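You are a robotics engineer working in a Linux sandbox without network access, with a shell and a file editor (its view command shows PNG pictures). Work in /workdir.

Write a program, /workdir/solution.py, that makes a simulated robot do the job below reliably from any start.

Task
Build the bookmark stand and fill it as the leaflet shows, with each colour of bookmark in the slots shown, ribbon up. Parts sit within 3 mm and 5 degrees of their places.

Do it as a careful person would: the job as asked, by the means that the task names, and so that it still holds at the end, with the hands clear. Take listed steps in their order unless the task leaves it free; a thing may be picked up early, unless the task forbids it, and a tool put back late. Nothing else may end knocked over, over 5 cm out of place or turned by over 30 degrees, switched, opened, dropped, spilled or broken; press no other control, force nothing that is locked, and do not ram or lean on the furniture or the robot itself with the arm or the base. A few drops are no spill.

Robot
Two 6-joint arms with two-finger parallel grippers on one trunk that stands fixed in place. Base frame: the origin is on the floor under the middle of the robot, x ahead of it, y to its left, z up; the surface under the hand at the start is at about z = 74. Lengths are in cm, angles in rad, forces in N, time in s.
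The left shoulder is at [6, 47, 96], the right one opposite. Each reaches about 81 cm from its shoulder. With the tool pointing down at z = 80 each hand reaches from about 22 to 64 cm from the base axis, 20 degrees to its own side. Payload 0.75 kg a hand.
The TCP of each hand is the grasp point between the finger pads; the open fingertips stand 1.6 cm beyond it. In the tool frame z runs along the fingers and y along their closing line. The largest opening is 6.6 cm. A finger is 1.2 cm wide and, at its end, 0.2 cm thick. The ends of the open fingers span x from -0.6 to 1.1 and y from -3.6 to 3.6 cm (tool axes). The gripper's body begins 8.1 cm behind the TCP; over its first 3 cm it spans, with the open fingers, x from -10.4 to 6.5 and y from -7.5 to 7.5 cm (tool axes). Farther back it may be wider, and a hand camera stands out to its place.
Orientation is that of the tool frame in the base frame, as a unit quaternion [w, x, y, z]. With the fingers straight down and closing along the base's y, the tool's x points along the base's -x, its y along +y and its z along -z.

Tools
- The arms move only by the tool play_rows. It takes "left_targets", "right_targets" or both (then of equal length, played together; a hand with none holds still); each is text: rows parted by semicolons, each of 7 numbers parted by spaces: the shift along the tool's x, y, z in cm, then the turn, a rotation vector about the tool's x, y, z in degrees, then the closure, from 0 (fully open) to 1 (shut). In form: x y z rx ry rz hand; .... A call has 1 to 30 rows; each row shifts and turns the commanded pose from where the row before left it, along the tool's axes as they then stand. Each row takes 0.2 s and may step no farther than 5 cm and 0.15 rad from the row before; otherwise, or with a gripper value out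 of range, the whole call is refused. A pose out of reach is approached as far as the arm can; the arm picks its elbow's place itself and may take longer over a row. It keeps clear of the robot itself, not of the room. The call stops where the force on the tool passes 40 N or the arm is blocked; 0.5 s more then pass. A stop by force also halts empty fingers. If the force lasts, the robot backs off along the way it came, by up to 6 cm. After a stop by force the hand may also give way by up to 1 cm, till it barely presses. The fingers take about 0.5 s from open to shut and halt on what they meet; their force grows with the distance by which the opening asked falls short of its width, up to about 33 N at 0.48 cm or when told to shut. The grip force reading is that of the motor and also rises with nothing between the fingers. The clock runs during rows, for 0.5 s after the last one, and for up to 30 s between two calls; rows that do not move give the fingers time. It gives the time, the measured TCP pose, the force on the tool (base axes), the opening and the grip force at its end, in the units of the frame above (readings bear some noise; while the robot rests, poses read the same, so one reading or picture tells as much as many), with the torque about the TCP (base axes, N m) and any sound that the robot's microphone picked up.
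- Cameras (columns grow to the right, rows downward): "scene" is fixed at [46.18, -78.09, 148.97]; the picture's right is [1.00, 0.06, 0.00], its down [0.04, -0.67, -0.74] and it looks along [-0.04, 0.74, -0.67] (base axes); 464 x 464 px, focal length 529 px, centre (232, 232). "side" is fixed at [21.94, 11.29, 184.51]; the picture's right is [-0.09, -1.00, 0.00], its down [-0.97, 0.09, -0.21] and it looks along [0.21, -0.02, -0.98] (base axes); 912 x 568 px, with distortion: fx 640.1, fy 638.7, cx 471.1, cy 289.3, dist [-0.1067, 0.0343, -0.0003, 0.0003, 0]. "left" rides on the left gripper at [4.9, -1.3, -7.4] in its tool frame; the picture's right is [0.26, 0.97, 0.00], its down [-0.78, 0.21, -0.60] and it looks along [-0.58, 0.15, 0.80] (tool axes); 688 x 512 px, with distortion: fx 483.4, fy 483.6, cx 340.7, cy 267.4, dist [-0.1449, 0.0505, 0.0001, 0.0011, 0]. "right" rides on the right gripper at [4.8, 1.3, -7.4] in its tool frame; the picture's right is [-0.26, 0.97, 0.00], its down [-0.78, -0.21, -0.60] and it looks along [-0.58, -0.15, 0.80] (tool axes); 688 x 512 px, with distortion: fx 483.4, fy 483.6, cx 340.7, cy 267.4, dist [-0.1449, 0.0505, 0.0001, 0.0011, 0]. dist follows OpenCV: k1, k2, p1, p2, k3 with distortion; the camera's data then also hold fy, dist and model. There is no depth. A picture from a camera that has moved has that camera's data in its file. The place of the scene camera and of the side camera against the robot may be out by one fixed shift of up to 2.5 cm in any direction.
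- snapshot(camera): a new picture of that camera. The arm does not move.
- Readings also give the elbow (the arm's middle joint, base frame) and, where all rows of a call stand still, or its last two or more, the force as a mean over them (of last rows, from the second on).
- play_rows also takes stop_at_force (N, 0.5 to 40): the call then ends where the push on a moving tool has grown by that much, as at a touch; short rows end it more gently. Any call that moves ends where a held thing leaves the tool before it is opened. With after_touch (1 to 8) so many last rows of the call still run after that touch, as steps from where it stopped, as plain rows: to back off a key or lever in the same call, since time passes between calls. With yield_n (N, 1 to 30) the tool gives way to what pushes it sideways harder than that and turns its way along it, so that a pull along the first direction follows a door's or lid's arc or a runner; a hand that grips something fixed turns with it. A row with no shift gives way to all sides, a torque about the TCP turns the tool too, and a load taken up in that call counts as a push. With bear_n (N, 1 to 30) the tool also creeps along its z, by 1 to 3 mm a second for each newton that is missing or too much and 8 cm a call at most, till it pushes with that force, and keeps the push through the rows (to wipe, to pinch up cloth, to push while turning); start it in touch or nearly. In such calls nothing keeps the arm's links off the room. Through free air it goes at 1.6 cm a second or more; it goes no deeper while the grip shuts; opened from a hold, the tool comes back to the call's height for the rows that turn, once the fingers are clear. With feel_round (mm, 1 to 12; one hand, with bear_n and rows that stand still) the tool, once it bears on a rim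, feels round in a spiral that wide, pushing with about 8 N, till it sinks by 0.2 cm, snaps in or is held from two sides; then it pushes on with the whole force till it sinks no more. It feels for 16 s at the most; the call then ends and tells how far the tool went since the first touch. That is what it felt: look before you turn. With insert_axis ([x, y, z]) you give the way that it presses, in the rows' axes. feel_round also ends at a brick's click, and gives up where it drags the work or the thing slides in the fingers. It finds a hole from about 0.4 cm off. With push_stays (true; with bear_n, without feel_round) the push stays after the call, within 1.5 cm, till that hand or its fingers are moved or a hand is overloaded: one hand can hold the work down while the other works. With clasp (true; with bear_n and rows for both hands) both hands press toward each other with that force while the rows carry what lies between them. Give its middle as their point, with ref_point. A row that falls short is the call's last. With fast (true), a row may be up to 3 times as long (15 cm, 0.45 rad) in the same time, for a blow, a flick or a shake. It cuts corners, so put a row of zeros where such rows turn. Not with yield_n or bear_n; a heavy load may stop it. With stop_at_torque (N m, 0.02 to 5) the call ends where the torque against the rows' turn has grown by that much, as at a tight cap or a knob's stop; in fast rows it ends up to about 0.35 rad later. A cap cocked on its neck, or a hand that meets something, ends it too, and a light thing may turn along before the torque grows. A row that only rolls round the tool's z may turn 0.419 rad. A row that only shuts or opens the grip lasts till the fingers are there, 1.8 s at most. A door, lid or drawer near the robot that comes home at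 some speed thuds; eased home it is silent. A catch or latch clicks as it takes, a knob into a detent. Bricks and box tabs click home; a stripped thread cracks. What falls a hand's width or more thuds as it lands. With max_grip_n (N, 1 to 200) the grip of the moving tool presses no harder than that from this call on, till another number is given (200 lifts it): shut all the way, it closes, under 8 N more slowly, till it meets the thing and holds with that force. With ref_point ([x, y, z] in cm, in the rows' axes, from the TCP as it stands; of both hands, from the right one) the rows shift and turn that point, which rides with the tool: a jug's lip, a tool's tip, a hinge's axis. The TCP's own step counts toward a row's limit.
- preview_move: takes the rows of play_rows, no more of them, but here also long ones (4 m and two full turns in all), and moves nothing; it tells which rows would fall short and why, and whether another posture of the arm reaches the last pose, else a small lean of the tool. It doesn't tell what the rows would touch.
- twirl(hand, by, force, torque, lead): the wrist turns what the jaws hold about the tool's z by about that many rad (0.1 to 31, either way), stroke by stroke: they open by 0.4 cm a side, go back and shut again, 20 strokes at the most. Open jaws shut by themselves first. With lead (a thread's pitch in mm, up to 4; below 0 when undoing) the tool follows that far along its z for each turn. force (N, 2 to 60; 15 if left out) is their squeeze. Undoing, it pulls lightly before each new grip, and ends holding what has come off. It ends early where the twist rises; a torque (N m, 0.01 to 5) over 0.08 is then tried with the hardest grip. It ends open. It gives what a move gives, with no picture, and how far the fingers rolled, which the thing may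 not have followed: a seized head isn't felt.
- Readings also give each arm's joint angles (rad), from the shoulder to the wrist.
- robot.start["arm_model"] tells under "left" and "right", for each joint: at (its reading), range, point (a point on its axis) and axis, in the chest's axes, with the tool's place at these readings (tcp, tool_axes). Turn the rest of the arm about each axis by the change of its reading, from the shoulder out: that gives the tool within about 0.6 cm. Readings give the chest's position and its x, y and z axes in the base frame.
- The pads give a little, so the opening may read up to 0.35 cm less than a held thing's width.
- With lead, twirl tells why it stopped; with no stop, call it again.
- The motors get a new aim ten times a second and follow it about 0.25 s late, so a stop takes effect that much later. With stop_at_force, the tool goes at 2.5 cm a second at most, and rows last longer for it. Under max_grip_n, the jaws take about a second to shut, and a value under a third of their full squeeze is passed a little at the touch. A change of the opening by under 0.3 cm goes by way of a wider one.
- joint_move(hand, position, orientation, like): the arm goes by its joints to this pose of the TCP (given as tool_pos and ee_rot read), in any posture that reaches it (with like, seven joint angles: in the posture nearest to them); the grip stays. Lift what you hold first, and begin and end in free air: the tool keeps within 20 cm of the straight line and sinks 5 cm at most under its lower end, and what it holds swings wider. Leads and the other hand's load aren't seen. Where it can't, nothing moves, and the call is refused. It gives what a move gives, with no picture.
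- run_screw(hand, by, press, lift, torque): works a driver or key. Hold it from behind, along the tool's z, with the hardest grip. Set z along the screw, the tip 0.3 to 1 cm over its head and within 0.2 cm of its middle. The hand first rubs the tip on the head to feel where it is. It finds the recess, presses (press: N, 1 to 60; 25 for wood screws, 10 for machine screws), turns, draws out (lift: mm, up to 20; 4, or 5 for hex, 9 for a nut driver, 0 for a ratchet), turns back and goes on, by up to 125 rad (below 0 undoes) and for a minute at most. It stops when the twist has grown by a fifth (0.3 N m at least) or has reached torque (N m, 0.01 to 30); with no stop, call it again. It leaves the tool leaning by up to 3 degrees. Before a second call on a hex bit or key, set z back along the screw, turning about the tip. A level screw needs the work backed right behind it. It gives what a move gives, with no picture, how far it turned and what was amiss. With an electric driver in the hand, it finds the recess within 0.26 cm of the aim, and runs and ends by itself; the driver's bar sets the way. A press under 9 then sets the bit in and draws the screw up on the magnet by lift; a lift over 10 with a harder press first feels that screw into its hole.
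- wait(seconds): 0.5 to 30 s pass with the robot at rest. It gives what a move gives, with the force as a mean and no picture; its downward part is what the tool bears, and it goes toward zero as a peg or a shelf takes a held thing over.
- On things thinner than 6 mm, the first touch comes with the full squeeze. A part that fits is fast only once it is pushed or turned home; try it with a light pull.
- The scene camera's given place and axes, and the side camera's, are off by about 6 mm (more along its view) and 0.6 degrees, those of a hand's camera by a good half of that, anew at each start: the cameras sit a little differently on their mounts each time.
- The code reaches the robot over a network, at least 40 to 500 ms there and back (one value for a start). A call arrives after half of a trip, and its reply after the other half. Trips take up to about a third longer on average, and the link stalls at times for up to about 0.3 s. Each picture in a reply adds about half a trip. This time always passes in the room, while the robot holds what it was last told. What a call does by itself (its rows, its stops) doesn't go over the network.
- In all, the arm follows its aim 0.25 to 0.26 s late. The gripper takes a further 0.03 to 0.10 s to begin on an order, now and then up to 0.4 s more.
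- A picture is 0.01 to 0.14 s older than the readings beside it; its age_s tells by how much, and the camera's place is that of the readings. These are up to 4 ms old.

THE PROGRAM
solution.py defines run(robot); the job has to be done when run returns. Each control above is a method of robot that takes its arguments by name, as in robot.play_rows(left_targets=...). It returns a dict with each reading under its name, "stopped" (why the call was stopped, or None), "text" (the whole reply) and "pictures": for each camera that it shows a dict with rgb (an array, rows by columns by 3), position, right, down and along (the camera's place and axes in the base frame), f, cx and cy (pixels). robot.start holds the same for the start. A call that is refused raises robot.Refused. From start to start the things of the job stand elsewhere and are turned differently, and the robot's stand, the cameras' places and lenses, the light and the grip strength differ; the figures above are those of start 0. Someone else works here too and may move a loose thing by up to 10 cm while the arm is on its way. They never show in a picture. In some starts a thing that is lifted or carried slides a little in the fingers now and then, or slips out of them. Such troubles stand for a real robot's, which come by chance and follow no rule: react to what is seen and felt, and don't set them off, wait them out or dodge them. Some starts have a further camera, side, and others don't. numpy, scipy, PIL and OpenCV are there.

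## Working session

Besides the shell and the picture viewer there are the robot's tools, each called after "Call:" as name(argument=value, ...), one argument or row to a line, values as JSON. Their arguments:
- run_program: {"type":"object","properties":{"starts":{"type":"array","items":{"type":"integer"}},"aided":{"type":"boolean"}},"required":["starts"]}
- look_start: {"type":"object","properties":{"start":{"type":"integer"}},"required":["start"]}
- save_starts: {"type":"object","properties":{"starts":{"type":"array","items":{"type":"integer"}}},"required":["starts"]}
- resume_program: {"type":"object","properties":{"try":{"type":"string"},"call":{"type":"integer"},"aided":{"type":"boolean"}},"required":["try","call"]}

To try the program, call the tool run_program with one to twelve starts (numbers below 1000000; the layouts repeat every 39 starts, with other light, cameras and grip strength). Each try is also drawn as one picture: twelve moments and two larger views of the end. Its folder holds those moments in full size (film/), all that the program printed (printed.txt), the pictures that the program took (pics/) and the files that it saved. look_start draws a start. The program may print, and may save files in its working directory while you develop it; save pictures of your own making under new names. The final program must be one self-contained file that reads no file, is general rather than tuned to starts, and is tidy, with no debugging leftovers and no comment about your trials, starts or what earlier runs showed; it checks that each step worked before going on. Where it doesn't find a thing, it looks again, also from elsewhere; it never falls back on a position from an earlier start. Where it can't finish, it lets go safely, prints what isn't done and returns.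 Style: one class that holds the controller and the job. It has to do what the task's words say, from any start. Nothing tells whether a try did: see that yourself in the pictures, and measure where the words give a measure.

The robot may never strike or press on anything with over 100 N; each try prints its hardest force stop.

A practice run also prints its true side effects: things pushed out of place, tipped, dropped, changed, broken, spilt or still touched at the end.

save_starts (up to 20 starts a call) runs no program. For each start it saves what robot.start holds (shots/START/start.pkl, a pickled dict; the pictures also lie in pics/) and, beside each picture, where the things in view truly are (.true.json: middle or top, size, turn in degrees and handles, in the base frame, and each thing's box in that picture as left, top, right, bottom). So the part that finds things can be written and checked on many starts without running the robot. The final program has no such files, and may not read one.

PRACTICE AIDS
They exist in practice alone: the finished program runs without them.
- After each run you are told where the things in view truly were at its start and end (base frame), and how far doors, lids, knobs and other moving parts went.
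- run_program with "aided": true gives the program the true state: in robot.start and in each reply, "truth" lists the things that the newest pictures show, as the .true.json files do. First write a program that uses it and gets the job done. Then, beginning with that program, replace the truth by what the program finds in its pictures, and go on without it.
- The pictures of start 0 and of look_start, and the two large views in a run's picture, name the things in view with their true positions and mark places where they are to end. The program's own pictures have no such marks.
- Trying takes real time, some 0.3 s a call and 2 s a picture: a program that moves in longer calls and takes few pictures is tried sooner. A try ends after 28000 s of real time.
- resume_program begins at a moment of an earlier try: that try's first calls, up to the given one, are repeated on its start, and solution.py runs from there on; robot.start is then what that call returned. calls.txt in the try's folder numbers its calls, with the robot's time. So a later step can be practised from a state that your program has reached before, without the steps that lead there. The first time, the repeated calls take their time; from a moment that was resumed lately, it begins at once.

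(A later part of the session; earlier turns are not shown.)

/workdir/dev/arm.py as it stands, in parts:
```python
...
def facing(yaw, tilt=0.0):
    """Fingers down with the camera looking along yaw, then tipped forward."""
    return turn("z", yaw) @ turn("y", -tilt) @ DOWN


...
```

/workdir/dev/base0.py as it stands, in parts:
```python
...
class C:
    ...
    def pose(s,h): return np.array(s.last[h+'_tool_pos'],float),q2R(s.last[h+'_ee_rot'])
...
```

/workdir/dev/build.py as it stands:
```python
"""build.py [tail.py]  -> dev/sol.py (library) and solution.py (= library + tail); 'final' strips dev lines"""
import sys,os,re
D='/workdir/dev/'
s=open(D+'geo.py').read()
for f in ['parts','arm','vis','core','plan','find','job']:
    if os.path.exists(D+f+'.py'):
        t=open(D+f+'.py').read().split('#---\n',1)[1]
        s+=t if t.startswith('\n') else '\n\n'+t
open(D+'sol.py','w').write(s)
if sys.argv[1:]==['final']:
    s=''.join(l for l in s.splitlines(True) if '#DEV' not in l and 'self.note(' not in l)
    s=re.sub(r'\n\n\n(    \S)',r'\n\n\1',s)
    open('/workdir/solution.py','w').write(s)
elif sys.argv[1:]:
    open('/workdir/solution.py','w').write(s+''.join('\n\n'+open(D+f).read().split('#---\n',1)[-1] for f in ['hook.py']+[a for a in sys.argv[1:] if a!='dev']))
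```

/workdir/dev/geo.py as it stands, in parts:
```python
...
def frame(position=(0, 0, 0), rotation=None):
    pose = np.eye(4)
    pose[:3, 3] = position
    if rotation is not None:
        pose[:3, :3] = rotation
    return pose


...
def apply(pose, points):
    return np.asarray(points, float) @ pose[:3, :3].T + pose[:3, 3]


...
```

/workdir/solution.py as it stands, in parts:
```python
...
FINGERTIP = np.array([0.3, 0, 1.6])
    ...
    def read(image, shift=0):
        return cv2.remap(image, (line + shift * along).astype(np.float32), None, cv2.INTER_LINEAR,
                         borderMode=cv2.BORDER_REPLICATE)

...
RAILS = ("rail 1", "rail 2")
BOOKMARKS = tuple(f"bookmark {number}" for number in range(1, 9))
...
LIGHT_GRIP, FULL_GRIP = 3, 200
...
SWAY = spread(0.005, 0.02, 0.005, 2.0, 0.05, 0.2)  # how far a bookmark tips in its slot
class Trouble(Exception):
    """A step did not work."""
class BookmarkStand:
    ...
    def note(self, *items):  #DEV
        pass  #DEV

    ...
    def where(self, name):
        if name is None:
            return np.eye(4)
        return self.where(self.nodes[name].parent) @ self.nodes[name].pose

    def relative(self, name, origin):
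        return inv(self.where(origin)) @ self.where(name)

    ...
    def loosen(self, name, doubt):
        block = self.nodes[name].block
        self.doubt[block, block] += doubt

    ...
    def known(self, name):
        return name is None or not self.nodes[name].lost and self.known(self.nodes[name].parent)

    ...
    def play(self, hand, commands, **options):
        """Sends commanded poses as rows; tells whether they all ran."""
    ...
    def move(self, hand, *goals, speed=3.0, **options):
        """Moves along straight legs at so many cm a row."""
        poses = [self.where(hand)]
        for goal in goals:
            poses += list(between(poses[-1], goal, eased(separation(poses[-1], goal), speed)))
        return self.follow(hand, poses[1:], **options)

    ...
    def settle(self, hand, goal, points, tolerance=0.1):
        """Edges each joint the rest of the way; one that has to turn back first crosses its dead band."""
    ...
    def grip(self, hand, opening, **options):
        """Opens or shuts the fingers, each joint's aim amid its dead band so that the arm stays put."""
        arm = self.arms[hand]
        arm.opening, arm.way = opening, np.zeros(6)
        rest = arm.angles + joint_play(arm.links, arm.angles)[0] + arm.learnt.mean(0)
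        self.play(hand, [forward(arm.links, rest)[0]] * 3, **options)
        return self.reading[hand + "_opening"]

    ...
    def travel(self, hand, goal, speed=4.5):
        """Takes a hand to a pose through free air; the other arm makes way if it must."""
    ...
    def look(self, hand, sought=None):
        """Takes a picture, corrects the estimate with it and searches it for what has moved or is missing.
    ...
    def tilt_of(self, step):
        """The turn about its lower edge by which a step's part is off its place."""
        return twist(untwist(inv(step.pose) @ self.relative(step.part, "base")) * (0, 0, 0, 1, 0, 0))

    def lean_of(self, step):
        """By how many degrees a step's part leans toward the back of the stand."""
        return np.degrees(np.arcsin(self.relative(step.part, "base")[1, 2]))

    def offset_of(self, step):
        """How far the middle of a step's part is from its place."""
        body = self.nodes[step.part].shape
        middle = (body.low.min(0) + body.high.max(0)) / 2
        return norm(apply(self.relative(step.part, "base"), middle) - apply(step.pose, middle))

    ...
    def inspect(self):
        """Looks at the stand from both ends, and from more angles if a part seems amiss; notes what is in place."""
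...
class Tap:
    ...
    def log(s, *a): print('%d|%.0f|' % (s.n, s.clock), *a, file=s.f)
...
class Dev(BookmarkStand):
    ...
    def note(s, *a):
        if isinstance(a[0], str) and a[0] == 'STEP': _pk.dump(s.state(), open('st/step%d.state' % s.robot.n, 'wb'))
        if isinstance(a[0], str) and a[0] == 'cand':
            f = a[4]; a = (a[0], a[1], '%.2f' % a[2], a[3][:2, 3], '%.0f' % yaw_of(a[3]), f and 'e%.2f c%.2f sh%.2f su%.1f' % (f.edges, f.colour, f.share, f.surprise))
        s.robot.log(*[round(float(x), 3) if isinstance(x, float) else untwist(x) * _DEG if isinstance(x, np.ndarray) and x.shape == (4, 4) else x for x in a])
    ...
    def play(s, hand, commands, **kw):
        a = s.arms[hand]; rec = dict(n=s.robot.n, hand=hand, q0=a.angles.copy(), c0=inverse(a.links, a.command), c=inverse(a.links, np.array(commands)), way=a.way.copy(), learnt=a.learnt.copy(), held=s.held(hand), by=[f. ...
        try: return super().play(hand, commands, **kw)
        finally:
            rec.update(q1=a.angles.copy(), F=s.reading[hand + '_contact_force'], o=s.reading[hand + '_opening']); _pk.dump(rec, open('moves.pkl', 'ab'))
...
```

Call:
run_program(
  starts=[174,175,176,177,178,179,181,183],
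  aided=true,
)

```text
start 174: the program ran to its end; ended at 1867 s after 1027 calls; force stops 0; side effects: none; picture: runs/048_start174/film.png
truly, at the start (base frame, cm): bookmark stand base middle [41.6, 10.8, 74.7], turned -19.0 degrees; stepped side middle [58.9, 49.7, 80.1], turned -90.0 degrees; stepped side middle [58.9, 35.3, 80.1], turned -90.0 degrees; slotted rail middle [40.3, 42.5, 75.9], turned -90.0 degrees; slotted rail middle [45.7, 42.5, 75.9], turned -90.0 degrees; pink sign middle [50.3, 42.5, 76.8], turned -90.0 degrees; blue back board middle [54.5, 42.5, 77.6], turned -90.0 degrees; green bookmark middle [53.3, -20.4, 82.7], turned -86.0 degrees; pink bookmark middle [44.7, -26.7, 82.7], turned -86.0 degrees; yellow bookmark middle [43.3, -9.4, 82.7], turned -86.0 degrees; blue bookmark middle [52.7, -14.6, 82.7], turned -86.0 degrees; yellow bookmark middle [53.7, -26.1, 82.7], turned -86.0 degrees; blue bookmark middle [44.4, -20.9, 82.7], turned -86.0 degrees; green bookmark middle [44.0, -15.2, 82.7], turned -86.0 degrees; pink bookmark middle [52.6, -8.8, 82.7], turned -86.0 degrees; wood parts board middle [49.5, 42.5, 75.9], turned -90.0 degrees
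truly, at the end (base frame, cm): bookmark stand base middle [29.3, 3.8, 74.7], turned -89.0 degrees; stepped side middle [29.6, -7.4, 77.7], turned 1.0 degrees; stepped side middle [29.1, 15.0, 77.7], turned 1.0 degrees; slotted rail middle [32.7, 3.9, 80.5], turned 91.0 degrees; slotted rail middle [27.1, 3.8, 77.3], turned 91.0 degrees; pink sign middle [24.0, 3.7, 77.6], turned -89.0 degrees; blue back board middle [34.7, 3.9, 81.4], turned -89.0 degrees; green bookmark middle [33.2, 1.3, 87.8], turned -89.0 degrees; pink bookmark middle [27.6, 6.3, 84.6], turned -89.0 degrees; yellow bookmark middle [27.7, 1.2, 84.6], turned -89.0 degrees; blue bookmark middle [32.5, 6.5, 87.8], turned -89.0 degrees; yellow bookmark middle [32.4, 11.6, 87.8], turned -89.0 degrees; blue bookmark middle [27.5, -3.8, 84.6], turned -89.0 degrees; green bookmark middle [27.4, 11.4, 84.6], turned -89.0 degrees; pink bookmark middle [32.7, -3.6, 87.8], turned -89.0 degrees; wood parts board middle [49.3, 42.5, 75.9], turned -90.0 degrees
Trouble: the base has not arrived.
The stand is built and filled.

start 175: the program ran to its end; ended at 2165 s after 934 calls; force stops 0; side effects: none; picture: runs/048_start175/film.png
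truly, at the start (base frame, cm): bookmark stand base middle [42.9, 4.8, 74.7], turned 26.0 degrees; stepped side middle [58.9, 44.7, 80.1], turned -90.0 degrees; stepped side middle [58.9, 30.3, 80.1], turned -90.0 degrees; slotted rail middle [28.7, 39.2, 75.1], turned 91.0 degrees; slotted rail middle [45.7, 37.5, 75.9], turned -90.0 degrees; pink sign middle [50.3, 37.5, 76.8], turned -90.0 degrees; blue back board middle [54.5, 37.5, 77.6], turned -90.0 degrees; green bookmark middle [53.2, -24.9, 82.7], turned -90.0 degrees; pink bookmark middle [44.2, -30.7, 82.7], turned -90.0 degrees; yellow bookmark middle [43.8, -13.3, 82.7], turned -90.0 degrees; blue bookmark middle [52.8, -19.1, 82.7], turned -90.0 degrees; yellow bookmark middle [53.2, -30.7, 82.7], turned -90.0 degrees; blue bookmark middle [44.2, -24.9, 82.7], turned -90.0 degrees; green bookmark middle [44.2, -19.1, 82.7], turned -90.0 degrees; pink bookmark middle [53.2, -13.3, 82.7], turned -90.0 degrees; wood parts board middle [49.5, 37.5, 75.9], turned -90.0 degrees
truly, at the end (base frame, cm): bookmark stand base middle [29.6, 3.9, 74.7], turned 88.0 degrees; stepped side middle [29.3, -7.3, 77.7], turned -2.0 degrees; stepped side middle [29.9, 15.1, 77.7], turned -2.0 degrees; slotted rail middle [27.4, 4.0, 77.3], turned 88.0 degrees; slotted rail middle [33.0, 3.8, 80.5], turned -92.0 degrees; pink sign middle [24.3, 4.1, 77.6], turned -92.0 degrees; blue back board middle [35.0, 3.8, 81.4], turned -92.0 degrees; green bookmark middle [32.9, 1.2, 87.8], turned -91.0 degrees; pink bookmark middle [27.0, 6.6, 84.6], turned -92.0 degrees; yellow bookmark middle [27.0, 1.6, 84.6], turned -92.0 degrees; blue bookmark middle [32.9, 6.3, 87.8], turned -92.0 degrees; yellow bookmark middle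 [33.2, 11.4, 87.8], turned -91.0 degrees; blue bookmark middle [27.4, -3.6, 84.6], turned -92.0 degrees; green bookmark middle [27.5, 11.8, 84.6], turned -92.0 degrees; pink bookmark middle [32.6, -3.9, 87.8], turned -92.0 degrees; wood parts board middle [49.5, 37.5, 75.9], turned -90.0 degrees
Trouble: the rail 1 has moved.
The stand is built and filled.

start 176: the program ran to its end; ended at 1828 s after 1018 calls; force stops 0; side effects: none; picture: runs/048_start176/film.png
truly, at the start (base frame, cm): bookmark stand base middle [44.7, -4.9, 74.7], turned 177.0 degrees; stepped side middle [63.9, 34.7, 80.1], turned -90.0 degrees; stepped side middle [63.9, 20.3, 80.1], turned -90.0 degrees; slotted rail middle [39.6, 35.7, 75.6], turned 117.0 degrees; slotted rail middle [50.7, 27.5, 75.9], turned -90.0 degrees; pink sign middle [55.3, 27.5, 76.8], turned -90.0 degrees; blue back board middle [59.5, 27.5, 77.6], turned -90.0 degrees; green bookmark middle [57.6, -36.4, 82.7], turned -91.0 degrees; pink bookmark middle [48.5, -42.0, 82.7], turned -91.0 degrees; yellow bookmark middle [48.5, -24.6, 82.7], turned -91.0 degrees; blue bookmark middle [57.4, -30.6, 82.7], turned -91.0 degrees; yellow bookmark middle [57.5, -42.2, 82.7], turned -91.0 degrees; blue bookmark middle [48.6, -36.2, 82.7], turned -91.0 degrees; green bookmark middle [48.7, -30.4, 82.7], turned -91.0 degrees; pink bookmark middle [57.8, -24.8, 82.7], turned -91.0 degrees; wood parts board middle [54.5, 27.5, 75.9], turned -90.0 degrees
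truly, at the end (base frame, cm): bookmark stand base middle [29.1, 4.4, 74.7], turned 91.0 degrees; stepped side middle [29.4, -6.8, 77.7], turned 1.0 degrees; stepped side middle [28.9, 15.6, 77.7], turned 1.0 degrees; slotted rail middle [27.0, 4.4, 77.3], turned -89.0 degrees; slotted rail middle [32.5, 4.5, 80.5], turned -89.0 degrees; pink sign middle [23.7, 4.3, 77.6], turned -89.0 degrees; blue back board middle [34.5, 4.5, 81.4], turned -89.0 degrees; green bookmark middle [32.4, 2.0, 87.8], turned -89.0 degrees; pink bookmark middle [27.0, 6.9, 84.6], turned -89.0 degrees; yellow bookmark middle [27.1, 1.9, 84.6], turned -89.0 degrees; blue bookmark middle [31.9, 7.0, 87.8], turned -89.0 degrees; yellow bookmark middle [32.6, 12.2, 87.8], turned -89.0 degrees; blue bookmark middle [26.9, -3.2, 84.6], turned -89.0 degrees; green bookmark middle [26.5, 12.1, 84.6], turned -89.0 degrees; pink bookmark middle [32.9, -3.1, 87.8], turned -89.0 degrees; bookmark holder middle [53.0, -33.4, 75.6], turned -91.0 degrees
Trouble: the stand has moved.
The stand is built and filled.

start 177: the program ran to its end; ended at 1982 s after 953 calls; force stops 0; side effects: none; picture: runs/048_start177/film.png
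truly, at the start (base frame, cm): bookmark stand base middle [47.3, -2.8, 74.7], turned 66.0 degrees; stepped side middle [63.9, 34.7, 80.1], turned -90.0 degrees; stepped side middle [63.9, 20.3, 80.1], turned -90.0 degrees; slotted rail middle [46.0, 37.8, 75.9], turned 80.0 degrees; slotted rail middle [33.3, 26.4, 75.1], turned 101.0 degrees; pink sign middle [55.3, 27.5, 76.8], turned -90.0 degrees; blue back board middle [59.5, 27.5, 77.6], turned -90.0 degrees; green bookmark middle [58.2, -34.9, 82.7], turned -90.0 degrees; pink bookmark middle [49.2, -40.7, 82.7], turned -90.0 degrees; yellow bookmark middle [48.8, -23.3, 82.7], turned -90.0 degrees; blue bookmark middle [57.8, -29.1, 82.7], turned -90.0 degrees; yellow bookmark middle [58.2, -40.7, 82.7], turned -90.0 degrees; blue bookmark middle [49.2, -34.9, 82.7], turned -90.0 degrees; green bookmark middle [49.2, -29.1, 82.7], turned -90.0 degrees; pink bookmark middle [58.2, -23.3, 82.7], turned -90.0 degrees; wood parts board middle [54.5, 27.5, 75.9], turned -90.0 degrees
truly, at the end (base frame, cm): bookmark stand base middle [29.1, 4.3, 74.7], turned 89.0 degrees; stepped side middle [29.0, -6.9, 77.7], turned -1.0 degrees; stepped side middle [29.3, 15.5, 77.7], turned -1.0 degrees; slotted rail middle [32.6, 4.3, 80.5], turned -91.0 degrees; slotted rail middle [27.0, 4.4, 77.3], turned -91.0 degrees; pink sign middle [23.8, 4.4, 77.6], turned -91.0 degrees; blue back board middle [34.5, 4.2, 81.4], turned -91.0 degrees; green bookmark middle [32.4, 1.8, 87.8], turned 89.0 degrees; pink bookmark middle [27.0, 7.0, 84.6], turned 88.0 degrees; yellow bookmark middle [27.5, 1.9, 84.6], turned 89.0 degrees; blue bookmark middle [32.2, 6.9, 87.8], turned 89.0 degrees; yellow bookmark middle [32.7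, 11.9, 87.8], turned 90.0 degrees; blue bookmark middle [27.4, -3.2, 84.6], turned 89.0 degrees; green bookmark middle [27.2, 12.1, 84.6], turned 89.0 degrees; pink bookmark middle [33.0, -3.3, 87.8], turned 89.0 degrees; bookmark holder middle [53.5, -32.0, 75.6], turned -90.0 degrees
The stand is built and filled.

start 178: the program ran to its end; ended at 1963 s after 1011 calls; force stops 0; side effects: none; picture: runs/048_start178/film.png
truly, at the start (base frame, cm): bookmark stand base middle [44.4, 2.3, 74.7], turned 118.0 degrees; stepped side middle [58.9, 39.7, 80.1], turned -90.0 degrees; stepped side middle [58.9, 25.3, 80.1], turned -90.0 degrees; slotted rail middle [39.4, 35.8, 75.9], turned 97.0 degrees; slotted rail middle [45.7, 32.5, 75.9], turned -90.0 degrees; pink sign middle [50.3, 32.5, 76.8], turned -90.0 degrees; blue back board middle [54.5, 32.5, 77.6], turned -90.0 degrees; green bookmark middle [54.2, -31.0, 82.7], turned -81.0 degrees; pink bookmark middle [46.2, -38.1, 82.7], turned -81.0 degrees; yellow bookmark middle [43.1, -21.0, 82.7], turned -81.0 degrees; blue bookmark middle [52.9, -25.3, 82.7], turned -81.0 degrees; yellow bookmark middle [55.1, -36.7, 82.7], turned -81.0 degrees; blue bookmark middle [45.3, -32.4, 82.7], turned -81.0 degrees; green bookmark middle [44.4, -26.7, 82.7], turned -81.0 degrees; pink bookmark middle [52.3, -19.5, 82.7], turned -81.0 degrees; bookmark holder middle [49.1, -28.8, 75.6], turned -81.0 degrees
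truly, at the end (base frame, cm): bookmark stand base middle [30.2, 4.3, 74.7], turned 93.0 degrees; stepped side middle [30.7, -6.8, 77.7], turned 3.0 degrees; stepped side middle [29.7, 15.6, 77.7], turned 3.0 degrees; slotted rail middle [33.7, 4.5, 80.5], turned -87.0 degrees; slotted rail middle [28.1, 4.3, 77.3], turned 93.0 degrees; pink sign middle [24.9, 4.1, 77.6], turned -87.0 degrees; blue back board middle [35.6, 4.6, 81.4], turned -87.0 degrees; green bookmark middle [33.3, 2.0, 87.8], turned 93.0 degrees; pink bookmark middle [27.7, 6.9, 84.6], turned 93.0 degrees; yellow bookmark middle [28.5, 1.8, 84.6], turned 93.0 degrees; blue bookmark middle [33.7, 7.0, 87.8], turned 93.0 degrees; yellow bookmark middle [33.7, 12.2, 87.8], turned 93.0 degrees; blue bookmark middle [28.4, -3.3, 84.6], turned 93.0 degrees; green bookmark middle [27.9, 12.0, 84.6], turned 93.0 degrees; pink bookmark middle [33.8, -3.2, 87.8], turned 93.0 degrees; bookmark holder middle [49.1, -28.8, 75.6], turned -81.0 degrees
The stand is built and filled.

start 179: the program ran to its end; ended at 2040 s after 1138 calls; force stops 0; side effects: none; picture: runs/048_start179/film.png
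truly, at the start (base frame, cm): bookmark stand base middle [36.1, -1.9, 74.7], turned 1.0 degrees; stepped side middle [58.9, 39.7, 80.1], turned -90.0 degrees; stepped side middle [58.9, 25.3, 80.1], turned -90.0 degrees; slotted rail middle [36.4, 22.8, 75.1], turned -90.0 degrees; slotted rail middle [45.7, 32.5, 75.9], turned -90.0 degrees; pink sign middle [50.3, 32.5, 76.8], turned -90.0 degrees; blue back board middle [54.5, 32.5, 77.6], turned -90.0 degrees; green bookmark middle [53.2, -29.9, 82.7], turned -90.0 degrees; pink bookmark middle [44.2, -35.7, 82.7], turned -90.0 degrees; yellow bookmark middle [43.8, -18.3, 82.7], turned -90.0 degrees; blue bookmark middle [52.8, -24.1, 82.7], turned -90.0 degrees; yellow bookmark middle [53.2, -35.7, 82.7], turned -90.0 degrees; blue bookmark middle [44.2, -29.9, 82.7], turned -90.0 degrees; green bookmark middle [44.2, -24.1, 82.7], turned -90.0 degrees; pink bookmark middle [53.2, -18.3, 82.7], turned -90.0 degrees; bookmark holder middle [48.5, -27.0, 75.6], turned -90.0 degrees
truly, at the end (base frame, cm): bookmark stand base middle [29.1, 3.8, 74.7], turned -91.0 degrees; stepped side middle [29.0, -7.5, 77.7], turned -1.0 degrees; stepped side middle [29.2, 14.9, 77.7], turned -1.0 degrees; slotted rail middle [32.5, 3.7, 80.5], turned 89.0 degrees; slotted rail middle [26.9, 3.8, 77.3], turned -91.0 degrees; pink sign middle [23.7, 3.8, 77.6], turned -91.0 degrees; blue back board middle [34.5, 3.7, 81.4], turned -91.0 degrees; green bookmark middle [32.1, 1.1, 87.8], turned 89.0 degrees; pink bookmark middle [27.0, 6.2, 84.6], turned 89.0 degrees; yellow bookmark middle [26.3, 1.3, 84.6], turned 89.0 degrees; blue bookmark middle [32.3, 6.2, 87.8], turned 89.0 degrees; yellow bookmark middle [32.4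, 11.4, 87.8], turned 89.0 degrees; blue bookmark middle [27.0, -3.9, 84.6], turned 89.0 degrees; green bookmark middle [27.4, 11.4, 84.6], turned 89.0 degrees; pink bookmark middle [32.1, -4.0, 87.8], turned 89.0 degrees; bookmark holder middle [48.5, -27.0, 75.6], turned -90.0 degrees
The stand is built and filled.

start 181: the program ran to its end; ended at 1631 s after 936 calls; force stops 0; side effects: none; picture: runs/048_start181/film.png
truly, at the start (base frame, cm): bookmark stand base middle [49.3, 6.7, 74.7], turned -99.0 degrees; stepped side middle [58.9, 44.7, 80.1], turned -90.0 degrees; stepped side middle [58.9, 30.3, 80.1], turned -90.0 degrees; slotted rail middle [42.7, 38.9, 75.9], turned 100.0 degrees; slotted rail middle [32.8, 30.5, 75.1], turned -91.0 degrees; pink sign middle [50.3, 37.5, 76.8], turned -90.0 degrees; blue back board middle [54.5, 37.5, 77.6], turned -90.0 degrees; green bookmark middle [53.6, -25.2, 82.7], turned -88.0 degrees; pink bookmark middle [44.8, -31.4, 82.7], turned -88.0 degrees; yellow bookmark middle [43.8, -14.0, 82.7], turned -88.0 degrees; blue bookmark middle [53.0, -19.4, 82.7], turned -88.0 degrees; yellow bookmark middle [53.8, -31.0, 82.7], turned -88.0 degrees; blue bookmark middle [44.6, -25.6, 82.7], turned -88.0 degrees; green bookmark middle [44.3, -19.8, 82.7], turned -88.0 degrees; pink bookmark middle [53.1, -13.6, 82.7], turned -88.0 degrees; wood parts board middle [49.5, 37.5, 75.9], turned -90.0 degrees
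truly, at the end (base frame, cm): bookmark stand base middle [29.5, 3.8, 74.7], turned -88.0 degrees; stepped side middle [29.8, -7.4, 77.7], turned 2.0 degrees; stepped side middle [29.2, 15.0, 77.7], turned 2.0 degrees; slotted rail middle [32.9, 3.9, 80.5], turned -88.0 degrees; slotted rail middle [27.3, 3.8, 77.3], turned -88.0 degrees; pink sign middle [24.1, 3.7, 77.6], turned -88.0 degrees; blue back board middle [34.9, 4.0, 81.4], turned -88.0 degrees; green bookmark middle [32.9, 1.5, 87.8], turned -89.0 degrees; pink bookmark middle [27.0, 6.3, 84.6], turned -88.0 degrees; yellow bookmark middle [27.2, 1.3, 84.6], turned -88.0 degrees; blue bookmark middle [33.2, 6.6, 87.8], turned -88.0 degrees; yellow bookmark middle [32.4, 11.6, 87.8], turned -88.0 degrees; blue bookmark middle [27.1, -3.8, 84.6], turned -88.0 degrees; green bookmark middle [27.3, 11.5, 84.6], turned -88.0 degrees; pink bookmark middle [32.9, -3.8, 87.8], turned -88.0 degrees; wood parts board middle [49.4, 37.5, 75.9], turned -90.0 degrees
The stand is built and filled.

start 183: the program ran to its end; ended at 1601 s after 854 calls; force stops 0; side effects: none; picture: runs/048_start183/film.png
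truly, at the start (base frame, cm): bookmark stand base middle [38.8, 0.1, 74.7], turned 157.0 degrees; stepped side middle [58.9, 39.7, 80.1], turned -90.0 degrees; stepped side middle [58.9, 25.3, 80.1], turned -90.0 degrees; slotted rail middle [38.8, 37.3, 75.9], turned 98.0 degrees; slotted rail middle [45.6, 35.5, 75.9], turned 88.0 degrees; pink sign middle [50.3, 32.5, 76.8], turned -90.0 degrees; blue back board middle [54.5, 32.5, 77.6], turned -90.0 degrees; green bookmark middle [53.3, -29.5, 82.7], turned -88.0 degrees; pink bookmark middle [44.5, -35.5, 82.7], turned -88.0 degrees; yellow bookmark middle [43.7, -18.1, 82.7], turned -88.0 degrees; blue bookmark middle [52.8, -23.7, 82.7], turned -88.0 degrees; yellow bookmark middle [53.5, -35.3, 82.7], turned -88.0 degrees; blue bookmark middle [44.3, -29.7, 82.7], turned -88.0 degrees; green bookmark middle [44.1, -23.9, 82.7], turned -88.0 degrees; pink bookmark middle [53.0, -17.9, 82.7], turned -88.0 degrees; wood parts board middle [49.5, 32.5, 75.9], turned -90.0 degrees
truly, at the end (base frame, cm): bookmark stand base middle [29.4, 4.2, 74.7], turned 92.0 degrees; stepped side middle [29.9, -7.0, 77.7], turned 2.0 degrees; stepped side middle [29.0, 15.4, 77.7], turned 2.0 degrees; slotted rail middle [27.3, 4.1, 77.3], turned -88.0 degrees; slotted rail middle [32.8, 4.4, 80.5], turned 92.0 degrees; pink sign middle [24.0, 4.0, 77.6], turned -88.0 degrees; blue back board middle [34.8, 4.4, 81.4], turned -88.0 degrees; green bookmark middle [33.2, 1.9, 87.8], turned -88.0 degrees; pink bookmark middle [27.4, 6.7, 84.6], turned -88.0 degrees; yellow bookmark middle [27.4, 1.6, 84.6], turned -89.0 degrees; blue bookmark middle [32.5, 6.9, 87.8], turned -88.0 degrees; yellow bookmark middle [32.5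, 12.1, 87.8], turned -87.0 degrees; blue bookmark middle [27.9, -3.6, 84.6], turned -88.0 degrees; green bookmark middle [26.9, 11.8, 84.6], turned -89.0 degrees; pink bookmark middle [33.3, -3.2, 87.8], turned -88.0 degrees; wood parts board middle [49.2, 32.5, 75.9], turned -90.0 degrees
The stand is built and filled.
```

```bash
cd /workdir/dev; export OMP_NUM_THREADS=1; cp keep_final_047.py ../solution.py; cat > d39.py <<'E'
"""exp13 outcomes"""
import glob,re,sys,numpy as np,cv2
def arr(l): return np.array(re.search(r'\[([^\]]*)\]',l).group(1).split(),float)
R=[]
for k,f in enumerate(sorted(sum((glob.glob('/workdir/runs/%s_*/log.txt'%r) for r in sys.argv[1:]),[]))):
    prev=None;N=[]
    for l in open(f):
        if '| nudge' in l: N.append([float(x) for x in l.split()[4:]])
        if '| leans' in l:
            a=arr(l)
            for n in N:
                i=int(n[4]);R.append((i,prev[i],n[1],n[2],n[3],a[i]*np.sign(prev[i]),k,*n[5:]))
            prev=a;N=[]
R=np.array(R);I,L0,rest,o,z,r,run,before,op,force,aim=R.T[:11];pad=rest+op/2;print(len(R))
print('rest-aim',(before-aim).mean(),(before-aim).std(),'moved in grip',(rest-before).mean(),(rest-before).std(),'opening',(o-op).mean(),(o-op).std())
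im=np.full((520,1560,3),255,np.uint8)
for k,m in enumerate((op<.55,(op>=.55)&(op<.78),op>=.78)):
    X=lambda a:int(k*520+(a+.15)*1300);Y=lambda l:int(260-l*48)
    for a in np.arange(-.1,.21,.05): cv2.line(im,(X(a),0),(X(a),520),(220,)*3);cv2.putText(im,'%.2f'%a,(X(a)-12,515),0,.4,(0,0,0))
    for l in range(-5,6): cv2.line(im,(k*520,Y(l)),(k*520+510,Y(l)),(220,)*3);cv2.putText(im,str(l),(k*520+2,Y(l)),0,.4,(0,0,0))
    for j in np.flatnonzero(m): cv2.circle(im,(X(pad[j]),Y(r[j])),3,(0,0,255) if L0[j]>0 else (255,0,0),-1 if force[j]==3 else 1)
cv2.imwrite('../my/nudges.png',im)
def show(n,q):
    if q.any(): print('%-22s'%n,'%3d'%q.sum(),'back %.2f'%(r[q]>1).mean(),'<1 %.2f'%(abs(r[q])<1).mean(),'<1.2 %.2f'%(abs(r[q])<1.2).mean(),'<1.5 %.2f'%(abs(r[q])<1.5).mean(),'over2 %.2f'%(r[q]<-2).mean())
for f in (1,3): show('force %d'%f,force==f)
for n,q in (('+',L0>0),('-',L0<0),('full',abs(L0)>3.6),('part',abs(L0)<=3.6),('L',I%4<2),('R',I%4>1),('front',I<4),('back',I>3)): show(n,q)
for lo,hi in ((0,.5),(.5,.65),(.65,.8),(.8,2)):
    for a,b in ((-1,0),(0,.06),(.06,1)): show('op %.2f pad %.2f'%(hi,b),(op>lo)&(op<=hi)&(pad>a)&(pad<=b))
for k in set(run):
    for w in (1,-1): show('run %d %+d'%(k,w),(run==k)&(L0*w>0))
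E
python3 d39.py 048; ./lg 048_176 -B6 -A6 TROUBLE | tail -20
```

```text
358
rest-aim -0.003019553072625697 0.05378824774363803 moved in grip -0.02226536312849162 0.057501755875614374 opening -0.0006480446927374236 0.07962800477358119
force 1                172 back 0.10 <1 0.17 <1.2 0.28 <1.5 0.45 over2 0.22
force 3                186 back 0.10 <1 0.18 <1.2 0.31 <1.5 0.49 over2 0.20
+                      191 back 0.15 <1 0.24 <1.2 0.36 <1.5 0.49 over2 0.16
-                      167 back 0.04 <1 0.11 <1.2 0.23 <1.5 0.45 over2 0.27
full                    68 back 0.12 <1 0.35 <1.2 0.51 <1.5 0.63 over2 0.09
part                   290 back 0.10 <1 0.14 <1.2 0.25 <1.5 0.43 over2 0.24
L                      177 back 0.07 <1 0.20 <1.2 0.33 <1.5 0.50 over2 0.19
R                      181 back 0.13 <1 0.15 <1.2 0.27 <1.5 0.44 over2 0.23
front                  189 back 0.12 <1 0.22 <1.2 0.35 <1.5 0.51 over2 0.20
back                   169 back 0.08 <1 0.13 <1.2 0.24 <1.5 0.43 over2 0.22
op 0.50 pad 0.00        47 back 0.09 <1 0.23 <1.2 0.38 <1.5 0.49 over2 0.17
op 0.50 pad 0.06        27 back 0.22 <1 0.19 <1.2 0.26 <1.5 0.52 over2 0.04
op 0.50 pad 1.00        24 back 0.29 <1 0.12 <1.2 0.17 <1.5 0.21 over2 0.33
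op 0.65 pad 0.00        38 back 0.08 <1 0.21 <1.2 0.37 <1.5 0.45 over2 0.26
op 0.65 pad 0.06        28 back 0.18 <1 0.18 <1.2 0.32 <1.5 0.54 over2 0.11
op 0.65 pad 1.00        26 back 0.31 <1 0.19 <1.2 0.35 <1.5 0.46 over2 0.12
op 0.80 pad 0.00        25 back 0.00 <1 0.08 <1.2 0.16 <1.5 0.40 over2 0.32
op 0.80 pad 0.06        22 back 0.05 <1 0.14 <1.2 0.27 <1.5 0.64 over2 0.14
op 0.80 pad 1.00        29 back 0.07 <1 0.21 <1.2 0.34 <1.5 0.45 over2 0.24
op 2.00 pad 0.00        16 back 0.00 <1 0.12 <1.2 0.12 <1.5 0.19 over2 0.44
op 2.00 pad 0.06        32 back 0.00 <1 0.16 <1.2 0.25 <1.5 0.53 over2 0.25
op 2.00 pad 1.00        44 back 0.00 <1 0.20 <1.2 0.36 <1.5 0.57 over2 0.23
run 0 +1                27 back 0.30 <1 0.19 <1.2 0.41 <1.5 0.52 over2 0.15
run 0 -1                19 back 0.00 <1 0.00 <1.2 0.16 <1.5 0.32 over2 0.47
run 1 +1                24 back 0.08 <1 0.38 <1.2 0.50 <1.5 0.67 over2 0.17
run 1 -1                18 back 0.00 <1 0.11 <1.2 0.17 <1.5 0.39 over2 0.33
run 2 +1                28 back 0.18 <1 0.25 <1.2 0.25 <1.5 0.25 over2 0.29
run 2 -1                24 back 0.08 <1 0.17 <1.2 0.29 <1.5 0.54 over2 0.08
run 3 +1                22 back 0.14 <1 0.41 <1.2 0.55 <1.5 0.68 over2 0.09
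run 3 -1                20 back 0.05 <1 0.05 <1.2 0.20 <1.5 0.40 over2 0.20
run 4 +1                21 back 0.14 <1 0.29 <1.2 0.38 <1.5 0.48 over2 0.24
run 4 -1                22 back 0.09 <1 0.09 <1.2 0.23 <1.5 0.45 over2 0.23
run 5 +1                29 back 0.14 <1 0.17 <1.2 0.17 <1.5 0.31 over2 0.17
run 5 -1                27 back 0.04 <1 0.19 <1.2 0.26 <1.5 0.48 over2 0.30
run 6 +1                22 back 0.09 <1 0.18 <1.2 0.36 <1.5 0.50 over2 0.14
run 6 -1                20 back 0.05 <1 0.15 <1.2 0.30 <1.5 0.50 over2 0.20
run 7 +1                18 back 0.11 <1 0.06 <1.2 0.28 <1.5 0.61 over2 0.00
run 7 -1                17 back 0.00 <1 0.06 <1.2 0.24 <1.5 0.47 over2 0.41
429 refit rail 1 [.13 .06 -.01 -.16 .09 .01] .791 .665
429 offsets [.02 .03 .05 .08 .02 .05 .23 .39 .12 .64 .09 .1 .05 .54]
429 leans [1.62 -3.69 .26 5.13 .51 .42 .48 -4.24]
438 nudge bookmark 5 -2.676 -.25 .51 .094 7 -.25 .559 3 -.163
447 nudge bookmark 7 .449 -.046 .39 .055 6 -.047 .4 3 -.145
458 nudge bookmark 6 .397 -.359 .43 .025 5 -.259 .407 1 -.241
465 TROUBLE the stand has moved
479 refit bookmark 2 [.04 .04 -.03 .17 .12 .06] .518 .488
479 offsets [.02 .03 .05 .04 .02 .05 .2 .46 .08 .61 .58 .56 .62 .56]
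479 leans [1.22 -4.12 .27 5.11 -4.56 -4.43 4.94 -4.42]
488 nudge bookmark 5 -3.085 -.172 .43 .012 7 -.158 .41 1 -.245
497 nudge bookmark 7 4.94 -.28 .51 -.115 6 -.17 .555 3 -.231
508 nudge bookmark 6 -4.425 -.303 .43 .042 5 -.268 .449 3 -.34
```

View /workdir/my/nudges.png

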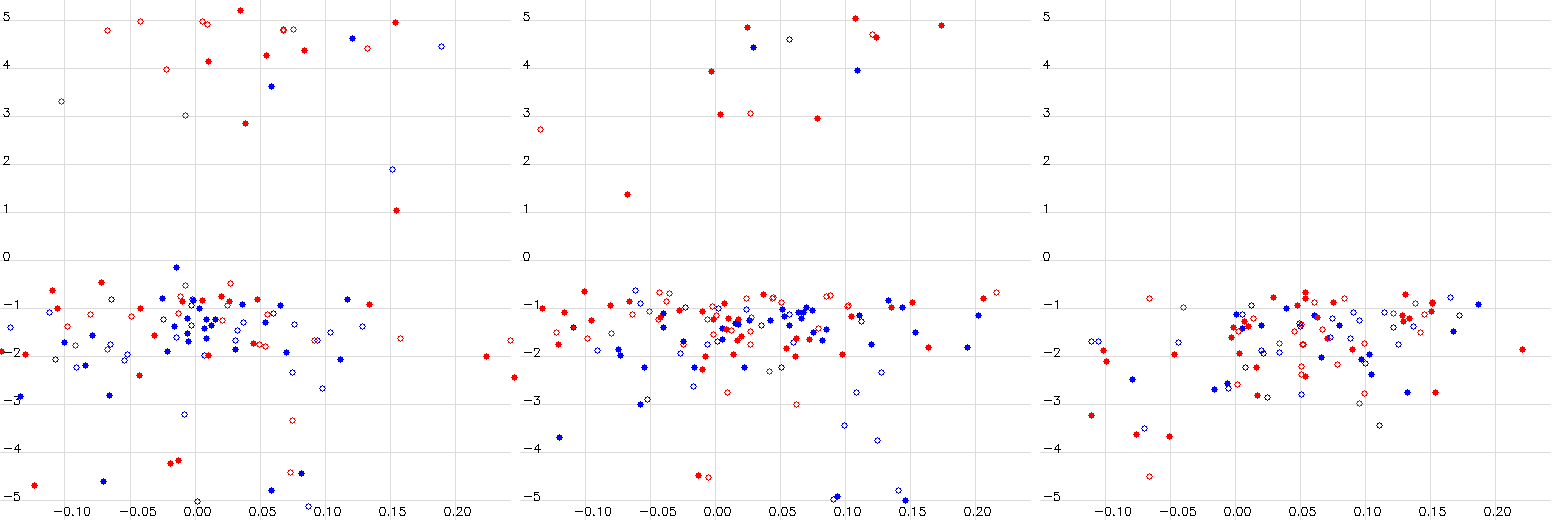

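```bash
cd /workdir/dev; export OMP_NUM_THREADS=1; grep -n "def look" -A32 find.py | sed -n 1,70p; grep -E "^4(4[0-9]|5[0-9]|6[0-9]|7[0-9])\|" ../runs/048_start176/log.txt | cut -c1-420 | head -24; python3 rep.py 048_176:456 465
```

```text
148:    def look(self, hand, sought=None):
149-        """Takes a picture, corrects the estimate with it and searches it for what has moved or is missing.
150-
151-        A thing counts as moved if much of its outline is amiss; the one sought, unless most of it is in place.
152-        """
153-        for name in BOOKMARKS:
154-            if self.nodes[name].parent == "base":
155-                self.loosen(name, SWAY)
156-        view = self.update(self.snap(hand))
157-        for name in self.things():
158-            fits = [view.fits[member] for member in self.family(name) if member in view.fits]
159-            found = sum(fit.amount for fit in fits if fit.good)
160-            amiss = sum(fit.amount for fit in fits if not fit.good and not fit.faint)
161-            if self.nodes[name].parent is None and amiss >= (found if sought in self.family(name) else 70 + 3 * found):
162-                self.nodes[name].lost = not self.refit(view, name, spread(0.5, 0.5, 0.01, 0.02, 0.02, 2))
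163-        for name in self.missing():
164-            self.discover(view, name)
165-        for name in RAILS:
166-            if name in view.fits and self.known(name) and self.nodes[name].parent in (None, OTHER[hand]):
167-                self.find_ends(view, name)
168-        self.count_colours(view)
169-        return view
170-
171:    def look_at(self, hand, points, distance, heading=None, pitch=55, avoid=()):
172-        pose = self.viewpoint(hand, np.array(points, float, ndmin=2), distance, heading, pitch, avoid)
173-        if pose is None:
174-            return None
175-        self.travel(hand, pose)
176-        return self.look(hand)
445|728| SEE r base 0.85/0.31/0.96/14/0.3(0.2 0.0 0.0 y1 t0/0); rail 2 0.63/0.27/0.61/75/0.5(0.1 -0.0 0.0 y0 t0/0); !rail 1 0.41/0.31/0.10/47/0.3(0.1 -0.1 0.1 y0 t0/1); side 1 0.61/0.54/0.73/36/1.0(0.2 0.0 0.0 y0 t0/0); !bm4 0.66/0.57/0.77/43/0.6(0.1 -0.0 0.0 y0 t4/4); back board 1.00/0.50/0.82/15/0.8(0.2 0.0 0.1 y0 t0/0); bm1 0.70/0.60/0.92/54/0.6(0.1 -0.0 0.0 y0 t0/0); !holder 0.00/0.20/0.99/8/0.0
447|732| nudge bookmark 7 0.449 -0.046 0.39 0.055 6 -0.047 0.4 3 -0.145
456|755| SEE l base 0.84/0.31/0.91/13/0.7(0.2 0.0 0.0 y1 t0/0); rail 2 0.57/0.48/0.56/66/0.4(0.1 -0.0 0.0 y0 t0/0); side 2 0.66/0.63/0.76/49/1.6(0.1 0.0 0.0 y1 t0/0); !rail 1 0.52/0.33/0.14/56/0.6(0.1 -0.1 0.1 y1 t0/1); rack 0.42/0.31/0.69/26/0.4(0.1 -0.1 -0.0 y-0 t0/0); !bm1 0.42/0.42/0.89/67/0.5(0.1 -0.1 0.0 y0 t0/0); back board 1.00/0.50/0.88/15/0.2(0.2 0.0 0.1 y1 t0/0); !bm4 0.65/0.62/0.88/50/0.3(0.2 -0.0 0.0 y0 
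458|758| nudge bookmark 6 0.397 -0.359 0.43 0.025 5 -0.259 0.407 1 -0.241
465|770| SEE l base 0.82/0.28/0.62/14/0.3(0.2 0.0 0.0 y0 t0/0); !rail 2 0.32/0.30/0.08/57/0.6(0.1 -0.0 0.0 y0 t0/0); !rail 1 0.38/0.31/0.34/35/0.4(0.2 -0.1 0.1 y0 t2/1); rack 0.53/0.44/0.71/38/1.8(0.1 -0.1 -0.0 y-0 t0/0); back board 1.00/0.50/0.92/15/1.3(0.2 0.0 0.1 y0 t0/0); !bm4 0.68/0.61/0.77/63/0.8(0.2 -0.0 0.0 y0 t4/4); !side 2 0.33/0.33/0.03/15/0.1(0.1 0.0 0.0 y0 t0/0); !bm2 0.59/0.47/0.79/60/1.6(0.1 -0.0 0.1 y
465|770| cand base/0 74.05 [29.32  4.43] -89 e0.38 c0.54 sh0.31 su1.9
465|770| cand base/0 74.05 [29.32  4.43] -89 e0.39 c0.54 sh0.31 su0.2
465|770| TROUBLE the stand has moved
471|784| SEE l holder 0.41/0.36/0.63/126/1.4(0.2 0.1 -0.0 y-0 t0/0); rack 0.75/0.66/0.77/96/2.1
471|784| cand base/0 74.05 [29.31  4.43] -89 e0.48 c0.64 sh0.97 su0.7
471|784| cand base/0 74.05 [29.31  4.43] -89 e0.47 c0.63 sh0.97 su0.3
471|784| cand base/0 74.00 [54.84 21.22] -177 e0.08 c0.52 sh0.32 su0.8
471|784| cand base/0 74.00 [54.84 21.22] -177 e0.09 c0.52 sh0.31 su0.1
471|784| cand base/0 74.00 [50.63 13.46] -87 e0.10 c0.37 sh0.30 su2.1
471|784| cand base/0 74.00 [50.63 13.46] -87 e0.11 c0.36 sh0.30 su0.7
471|784| cand base/0 74.00 [56.43 20.47] 0 e0.08 c0.55 sh0.30 su0.5
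471|784| cand base/0 74.00 [56.43 20.47] 0 e0.08 c0.55 sh0.30 su0.0
473|791| SEE l rack 0.61/0.43/0.76/218/0.6
473|791| cand base/0 74.05 [29.31  4.43] -89 e0.49 c0.67 sh0.91 su1.0
473|791| cand base/0 74.05 [29.31  4.43] -89 e0.49 c0.67 sh0.91 su0.3
473|791| cand base/0 74.00 [29.32  4.27] -93 e0.49 c0.66 sh0.91 su1.8
473|791| cand base/0 74.00 [29.32  4.27] -93 e0.49 c0.65 sh0.91 su0.2
473|791| SEE l base 0.83/0.66/0.64/70/3.0(0.1 -0.1 0.0 y0 t0/0); rail 2 0.83/0.75/0.80/105/2.2(0.0 -0.1 0.0 y0 t0/0); side 1 0.61/0.59/0.42/101/0.6(0.1 -0.1 0.1 y0 t0/0); sign 0.90/0.69/0.82/89/0.6(0.1 -0.2 0.1 y0 t0/1); !bm8 0.47/0.44/0.71/99/1.1(0.7 -0.1 0.0 y1 t5/0); bm1 0.77/0.60/0.90/90/1.1(0.1 -0.1 0.0 y0 t0/0); !rail 1 0.43/0.40/0.34/29/0.2(0.2 -0.2 0.1 y0 t0/1); bm7 0.75/0.59/0.92/99/0.9(0.1 -0.1 0.0 y1 t5/4)
476|798| SEE l base 0.73/0.60/0.76/41/0.4(0.1 -0.1 0.0 y0 t0/0); rack 0.75/0.66/0.72/127/0.7; rail 2 0.73/0.58/0.75/102/0.6(0.0 -0.2 0.0 y0 t0/0); holder 0.43/0.35/0.69/82/0.6(0.2 0.1 -0.0 y-0 t0/0); sign 0.91/0.65/0.83/62/0.5(0.1 -0.2 0.1 y0 t0/1); rail 1 0.76/0.67/0.58/65/0.9(0.2 -0.2 0.0 y0 t0/1); side 2 0.68/0.63/0.84/55/1.1(0.1 -0.1 0.0 y0 t0/0); !side 1 0.45/0.43/0.27/49/0.2(0.1 -0.1 0.1 y0 t0/0); bm7 0.61/0.50
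```

View /workdir/my/m.jpg

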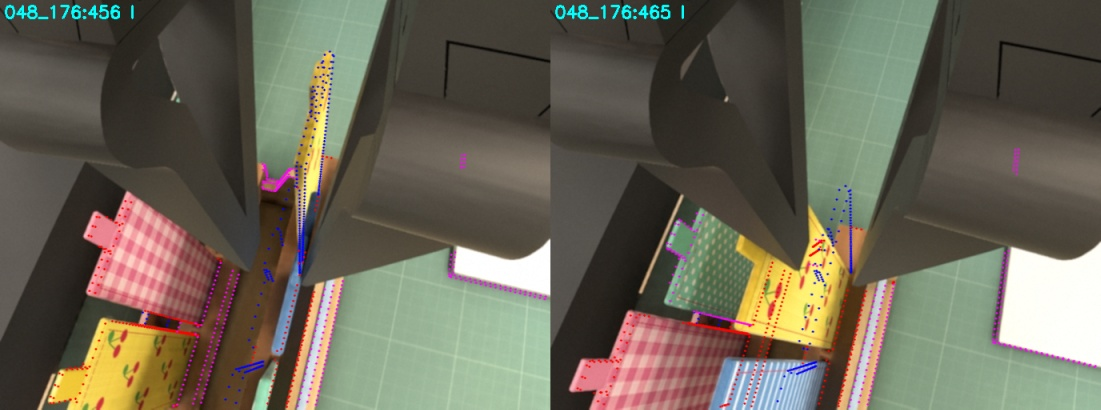

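```bash
cd /workdir/dev; export OMP_NUM_THREADS=1; cat > exp14.py <<'E'
#---
class Nudger(Dev):
    def straighten(self, step):
        name, way = step.part, np.sign(self.lean_of(step))
        hand, yaw = ("left", 180) if step.pose[0, 3] < 0 else ("right", 0)
        rail = min(RAILS, key=lambda rail: abs(self.relative(rail, "base")[1, 3] - step.pose[1, 3]))

        def over_slot():
            line = self.relative(rail, "base")
            x, _, z = step.pose[:3, 3]
            return self.where("base") @ frame((x, line[1, 3] + (x - line[0, 3]) * line[1, 0] / line[0, 0], z + 13.3))

        def goal(aside, height=0.0):
            return over_slot() @ frame((0, way * aside, height), facing(yaw, -15)) @ frame(-FINGERTIP)

        def rest():
            return way * apply(inv(over_slot()) @ self.where(hand), FINGERTIP)[1]

        dice = np.random.default_rng(int(_time.time() * 1e6) % 2 ** 31)
        lean, arm = self.lean_of(step), self.arms[hand]
        push, flick = dice.uniform(1.0, 1.45), dice.random() < 0.55
        opening, pad = (dice.uniform(0.75, 1.05), dice.uniform(0.05, 0.35)) if flick else (1.4, dice.uniform(-0.12, 0.15))
        aim, tips = pad - opening / 2, FINGERTIP[None]
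        self.grip(hand, 3.2)
        self.travel(hand, goal(0, 6))
        self.move(hand, goal(0, 2.5))
        self.look(hand)
        if not self.known("base"):
            raise Trouble("the stand has moved")
        self.move(hand, goal(0), speed=0.7)
        self.grip(hand, 1.4, max_grip_n=LIGHT_GRIP)
        self.move(hand, goal(push + 0.55), speed=0.4, learn=False)
        pushed = rest() - 0.55
        if flick:
            self.move(hand, goal(aim), speed=0.3, learn=False)
            self.settle(hand, goal(aim), tips, 0.12)
            before = rest()
            arm.opening = opening
            self.play(hand, [arm.command] * 3)
        else:
            self.move(hand, goal(aim), speed=0.15, learn=False)
            before = rest()
        self.note("nudge", name, lean, rest(), self.reading[hand + "_opening"], apply(inv(over_slot()) @ self.where(hand), FINGERTIP)[2], self.steps.index(step) - 6, before, opening, int(flick), aim, push, pushed)
        arm.opening = 3.2
        self.play(hand, [arm.command] * 3, max_grip_n=FULL_GRIP)
        self.move(hand, goal(0, 6), speed=2.0)
        self.nodes[name].pose = self.nodes[name].pose @ inv(self.tilt_of(step))
        self.loosen(name, SWAY)

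    def tidy_bookmarks(self):
        self.inspect()
        for _ in range(8):
            self.note("offsets", np.array([self.offset_of(step) for step in self.steps]))
            self.note("leans", np.array([self.lean_of(step) for step in self.steps[6:]]))
            if _ == 7: break
            for step in [step for step in self.steps[::-1] if step.done and step.part in BOOKMARKS and (abs(self.lean_of(step)) > 1.2 or self.rng.random() < 0.6)]:
                self.straighten(step)
            self.inspect()
Dev = Nudger
E
python3 build.py exp14.py; python3 -c "import ast;ast.parse(open('/workdir/solution.py').read())"; grep -n "def eased" -A10 geo.py arm.py
```

```text
arm.py:106:def eased(length, speed):
arm.py-107-    """Parts of a way, one for each row, that start and end gently."""
arm.py-108-    count = int(1.3 * length / speed + 0.7 * np.sqrt(length)) + 1
arm.py-109-    return np.sin(np.pi / 2 * np.arange(1, count + 1) / count) ** 2
arm.py-110-
arm.py-111-
arm.py-112-def separation(first, last):
arm.py-113-    """A length for the way between two poses, a turn counted at the length of the hand."""
arm.py-114-    step = untwist(inv(first) @ last)
arm.py-115-    return np.hypot(norm(step[:3]), 20 * norm(step[3:]))
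arm.py-116-
```

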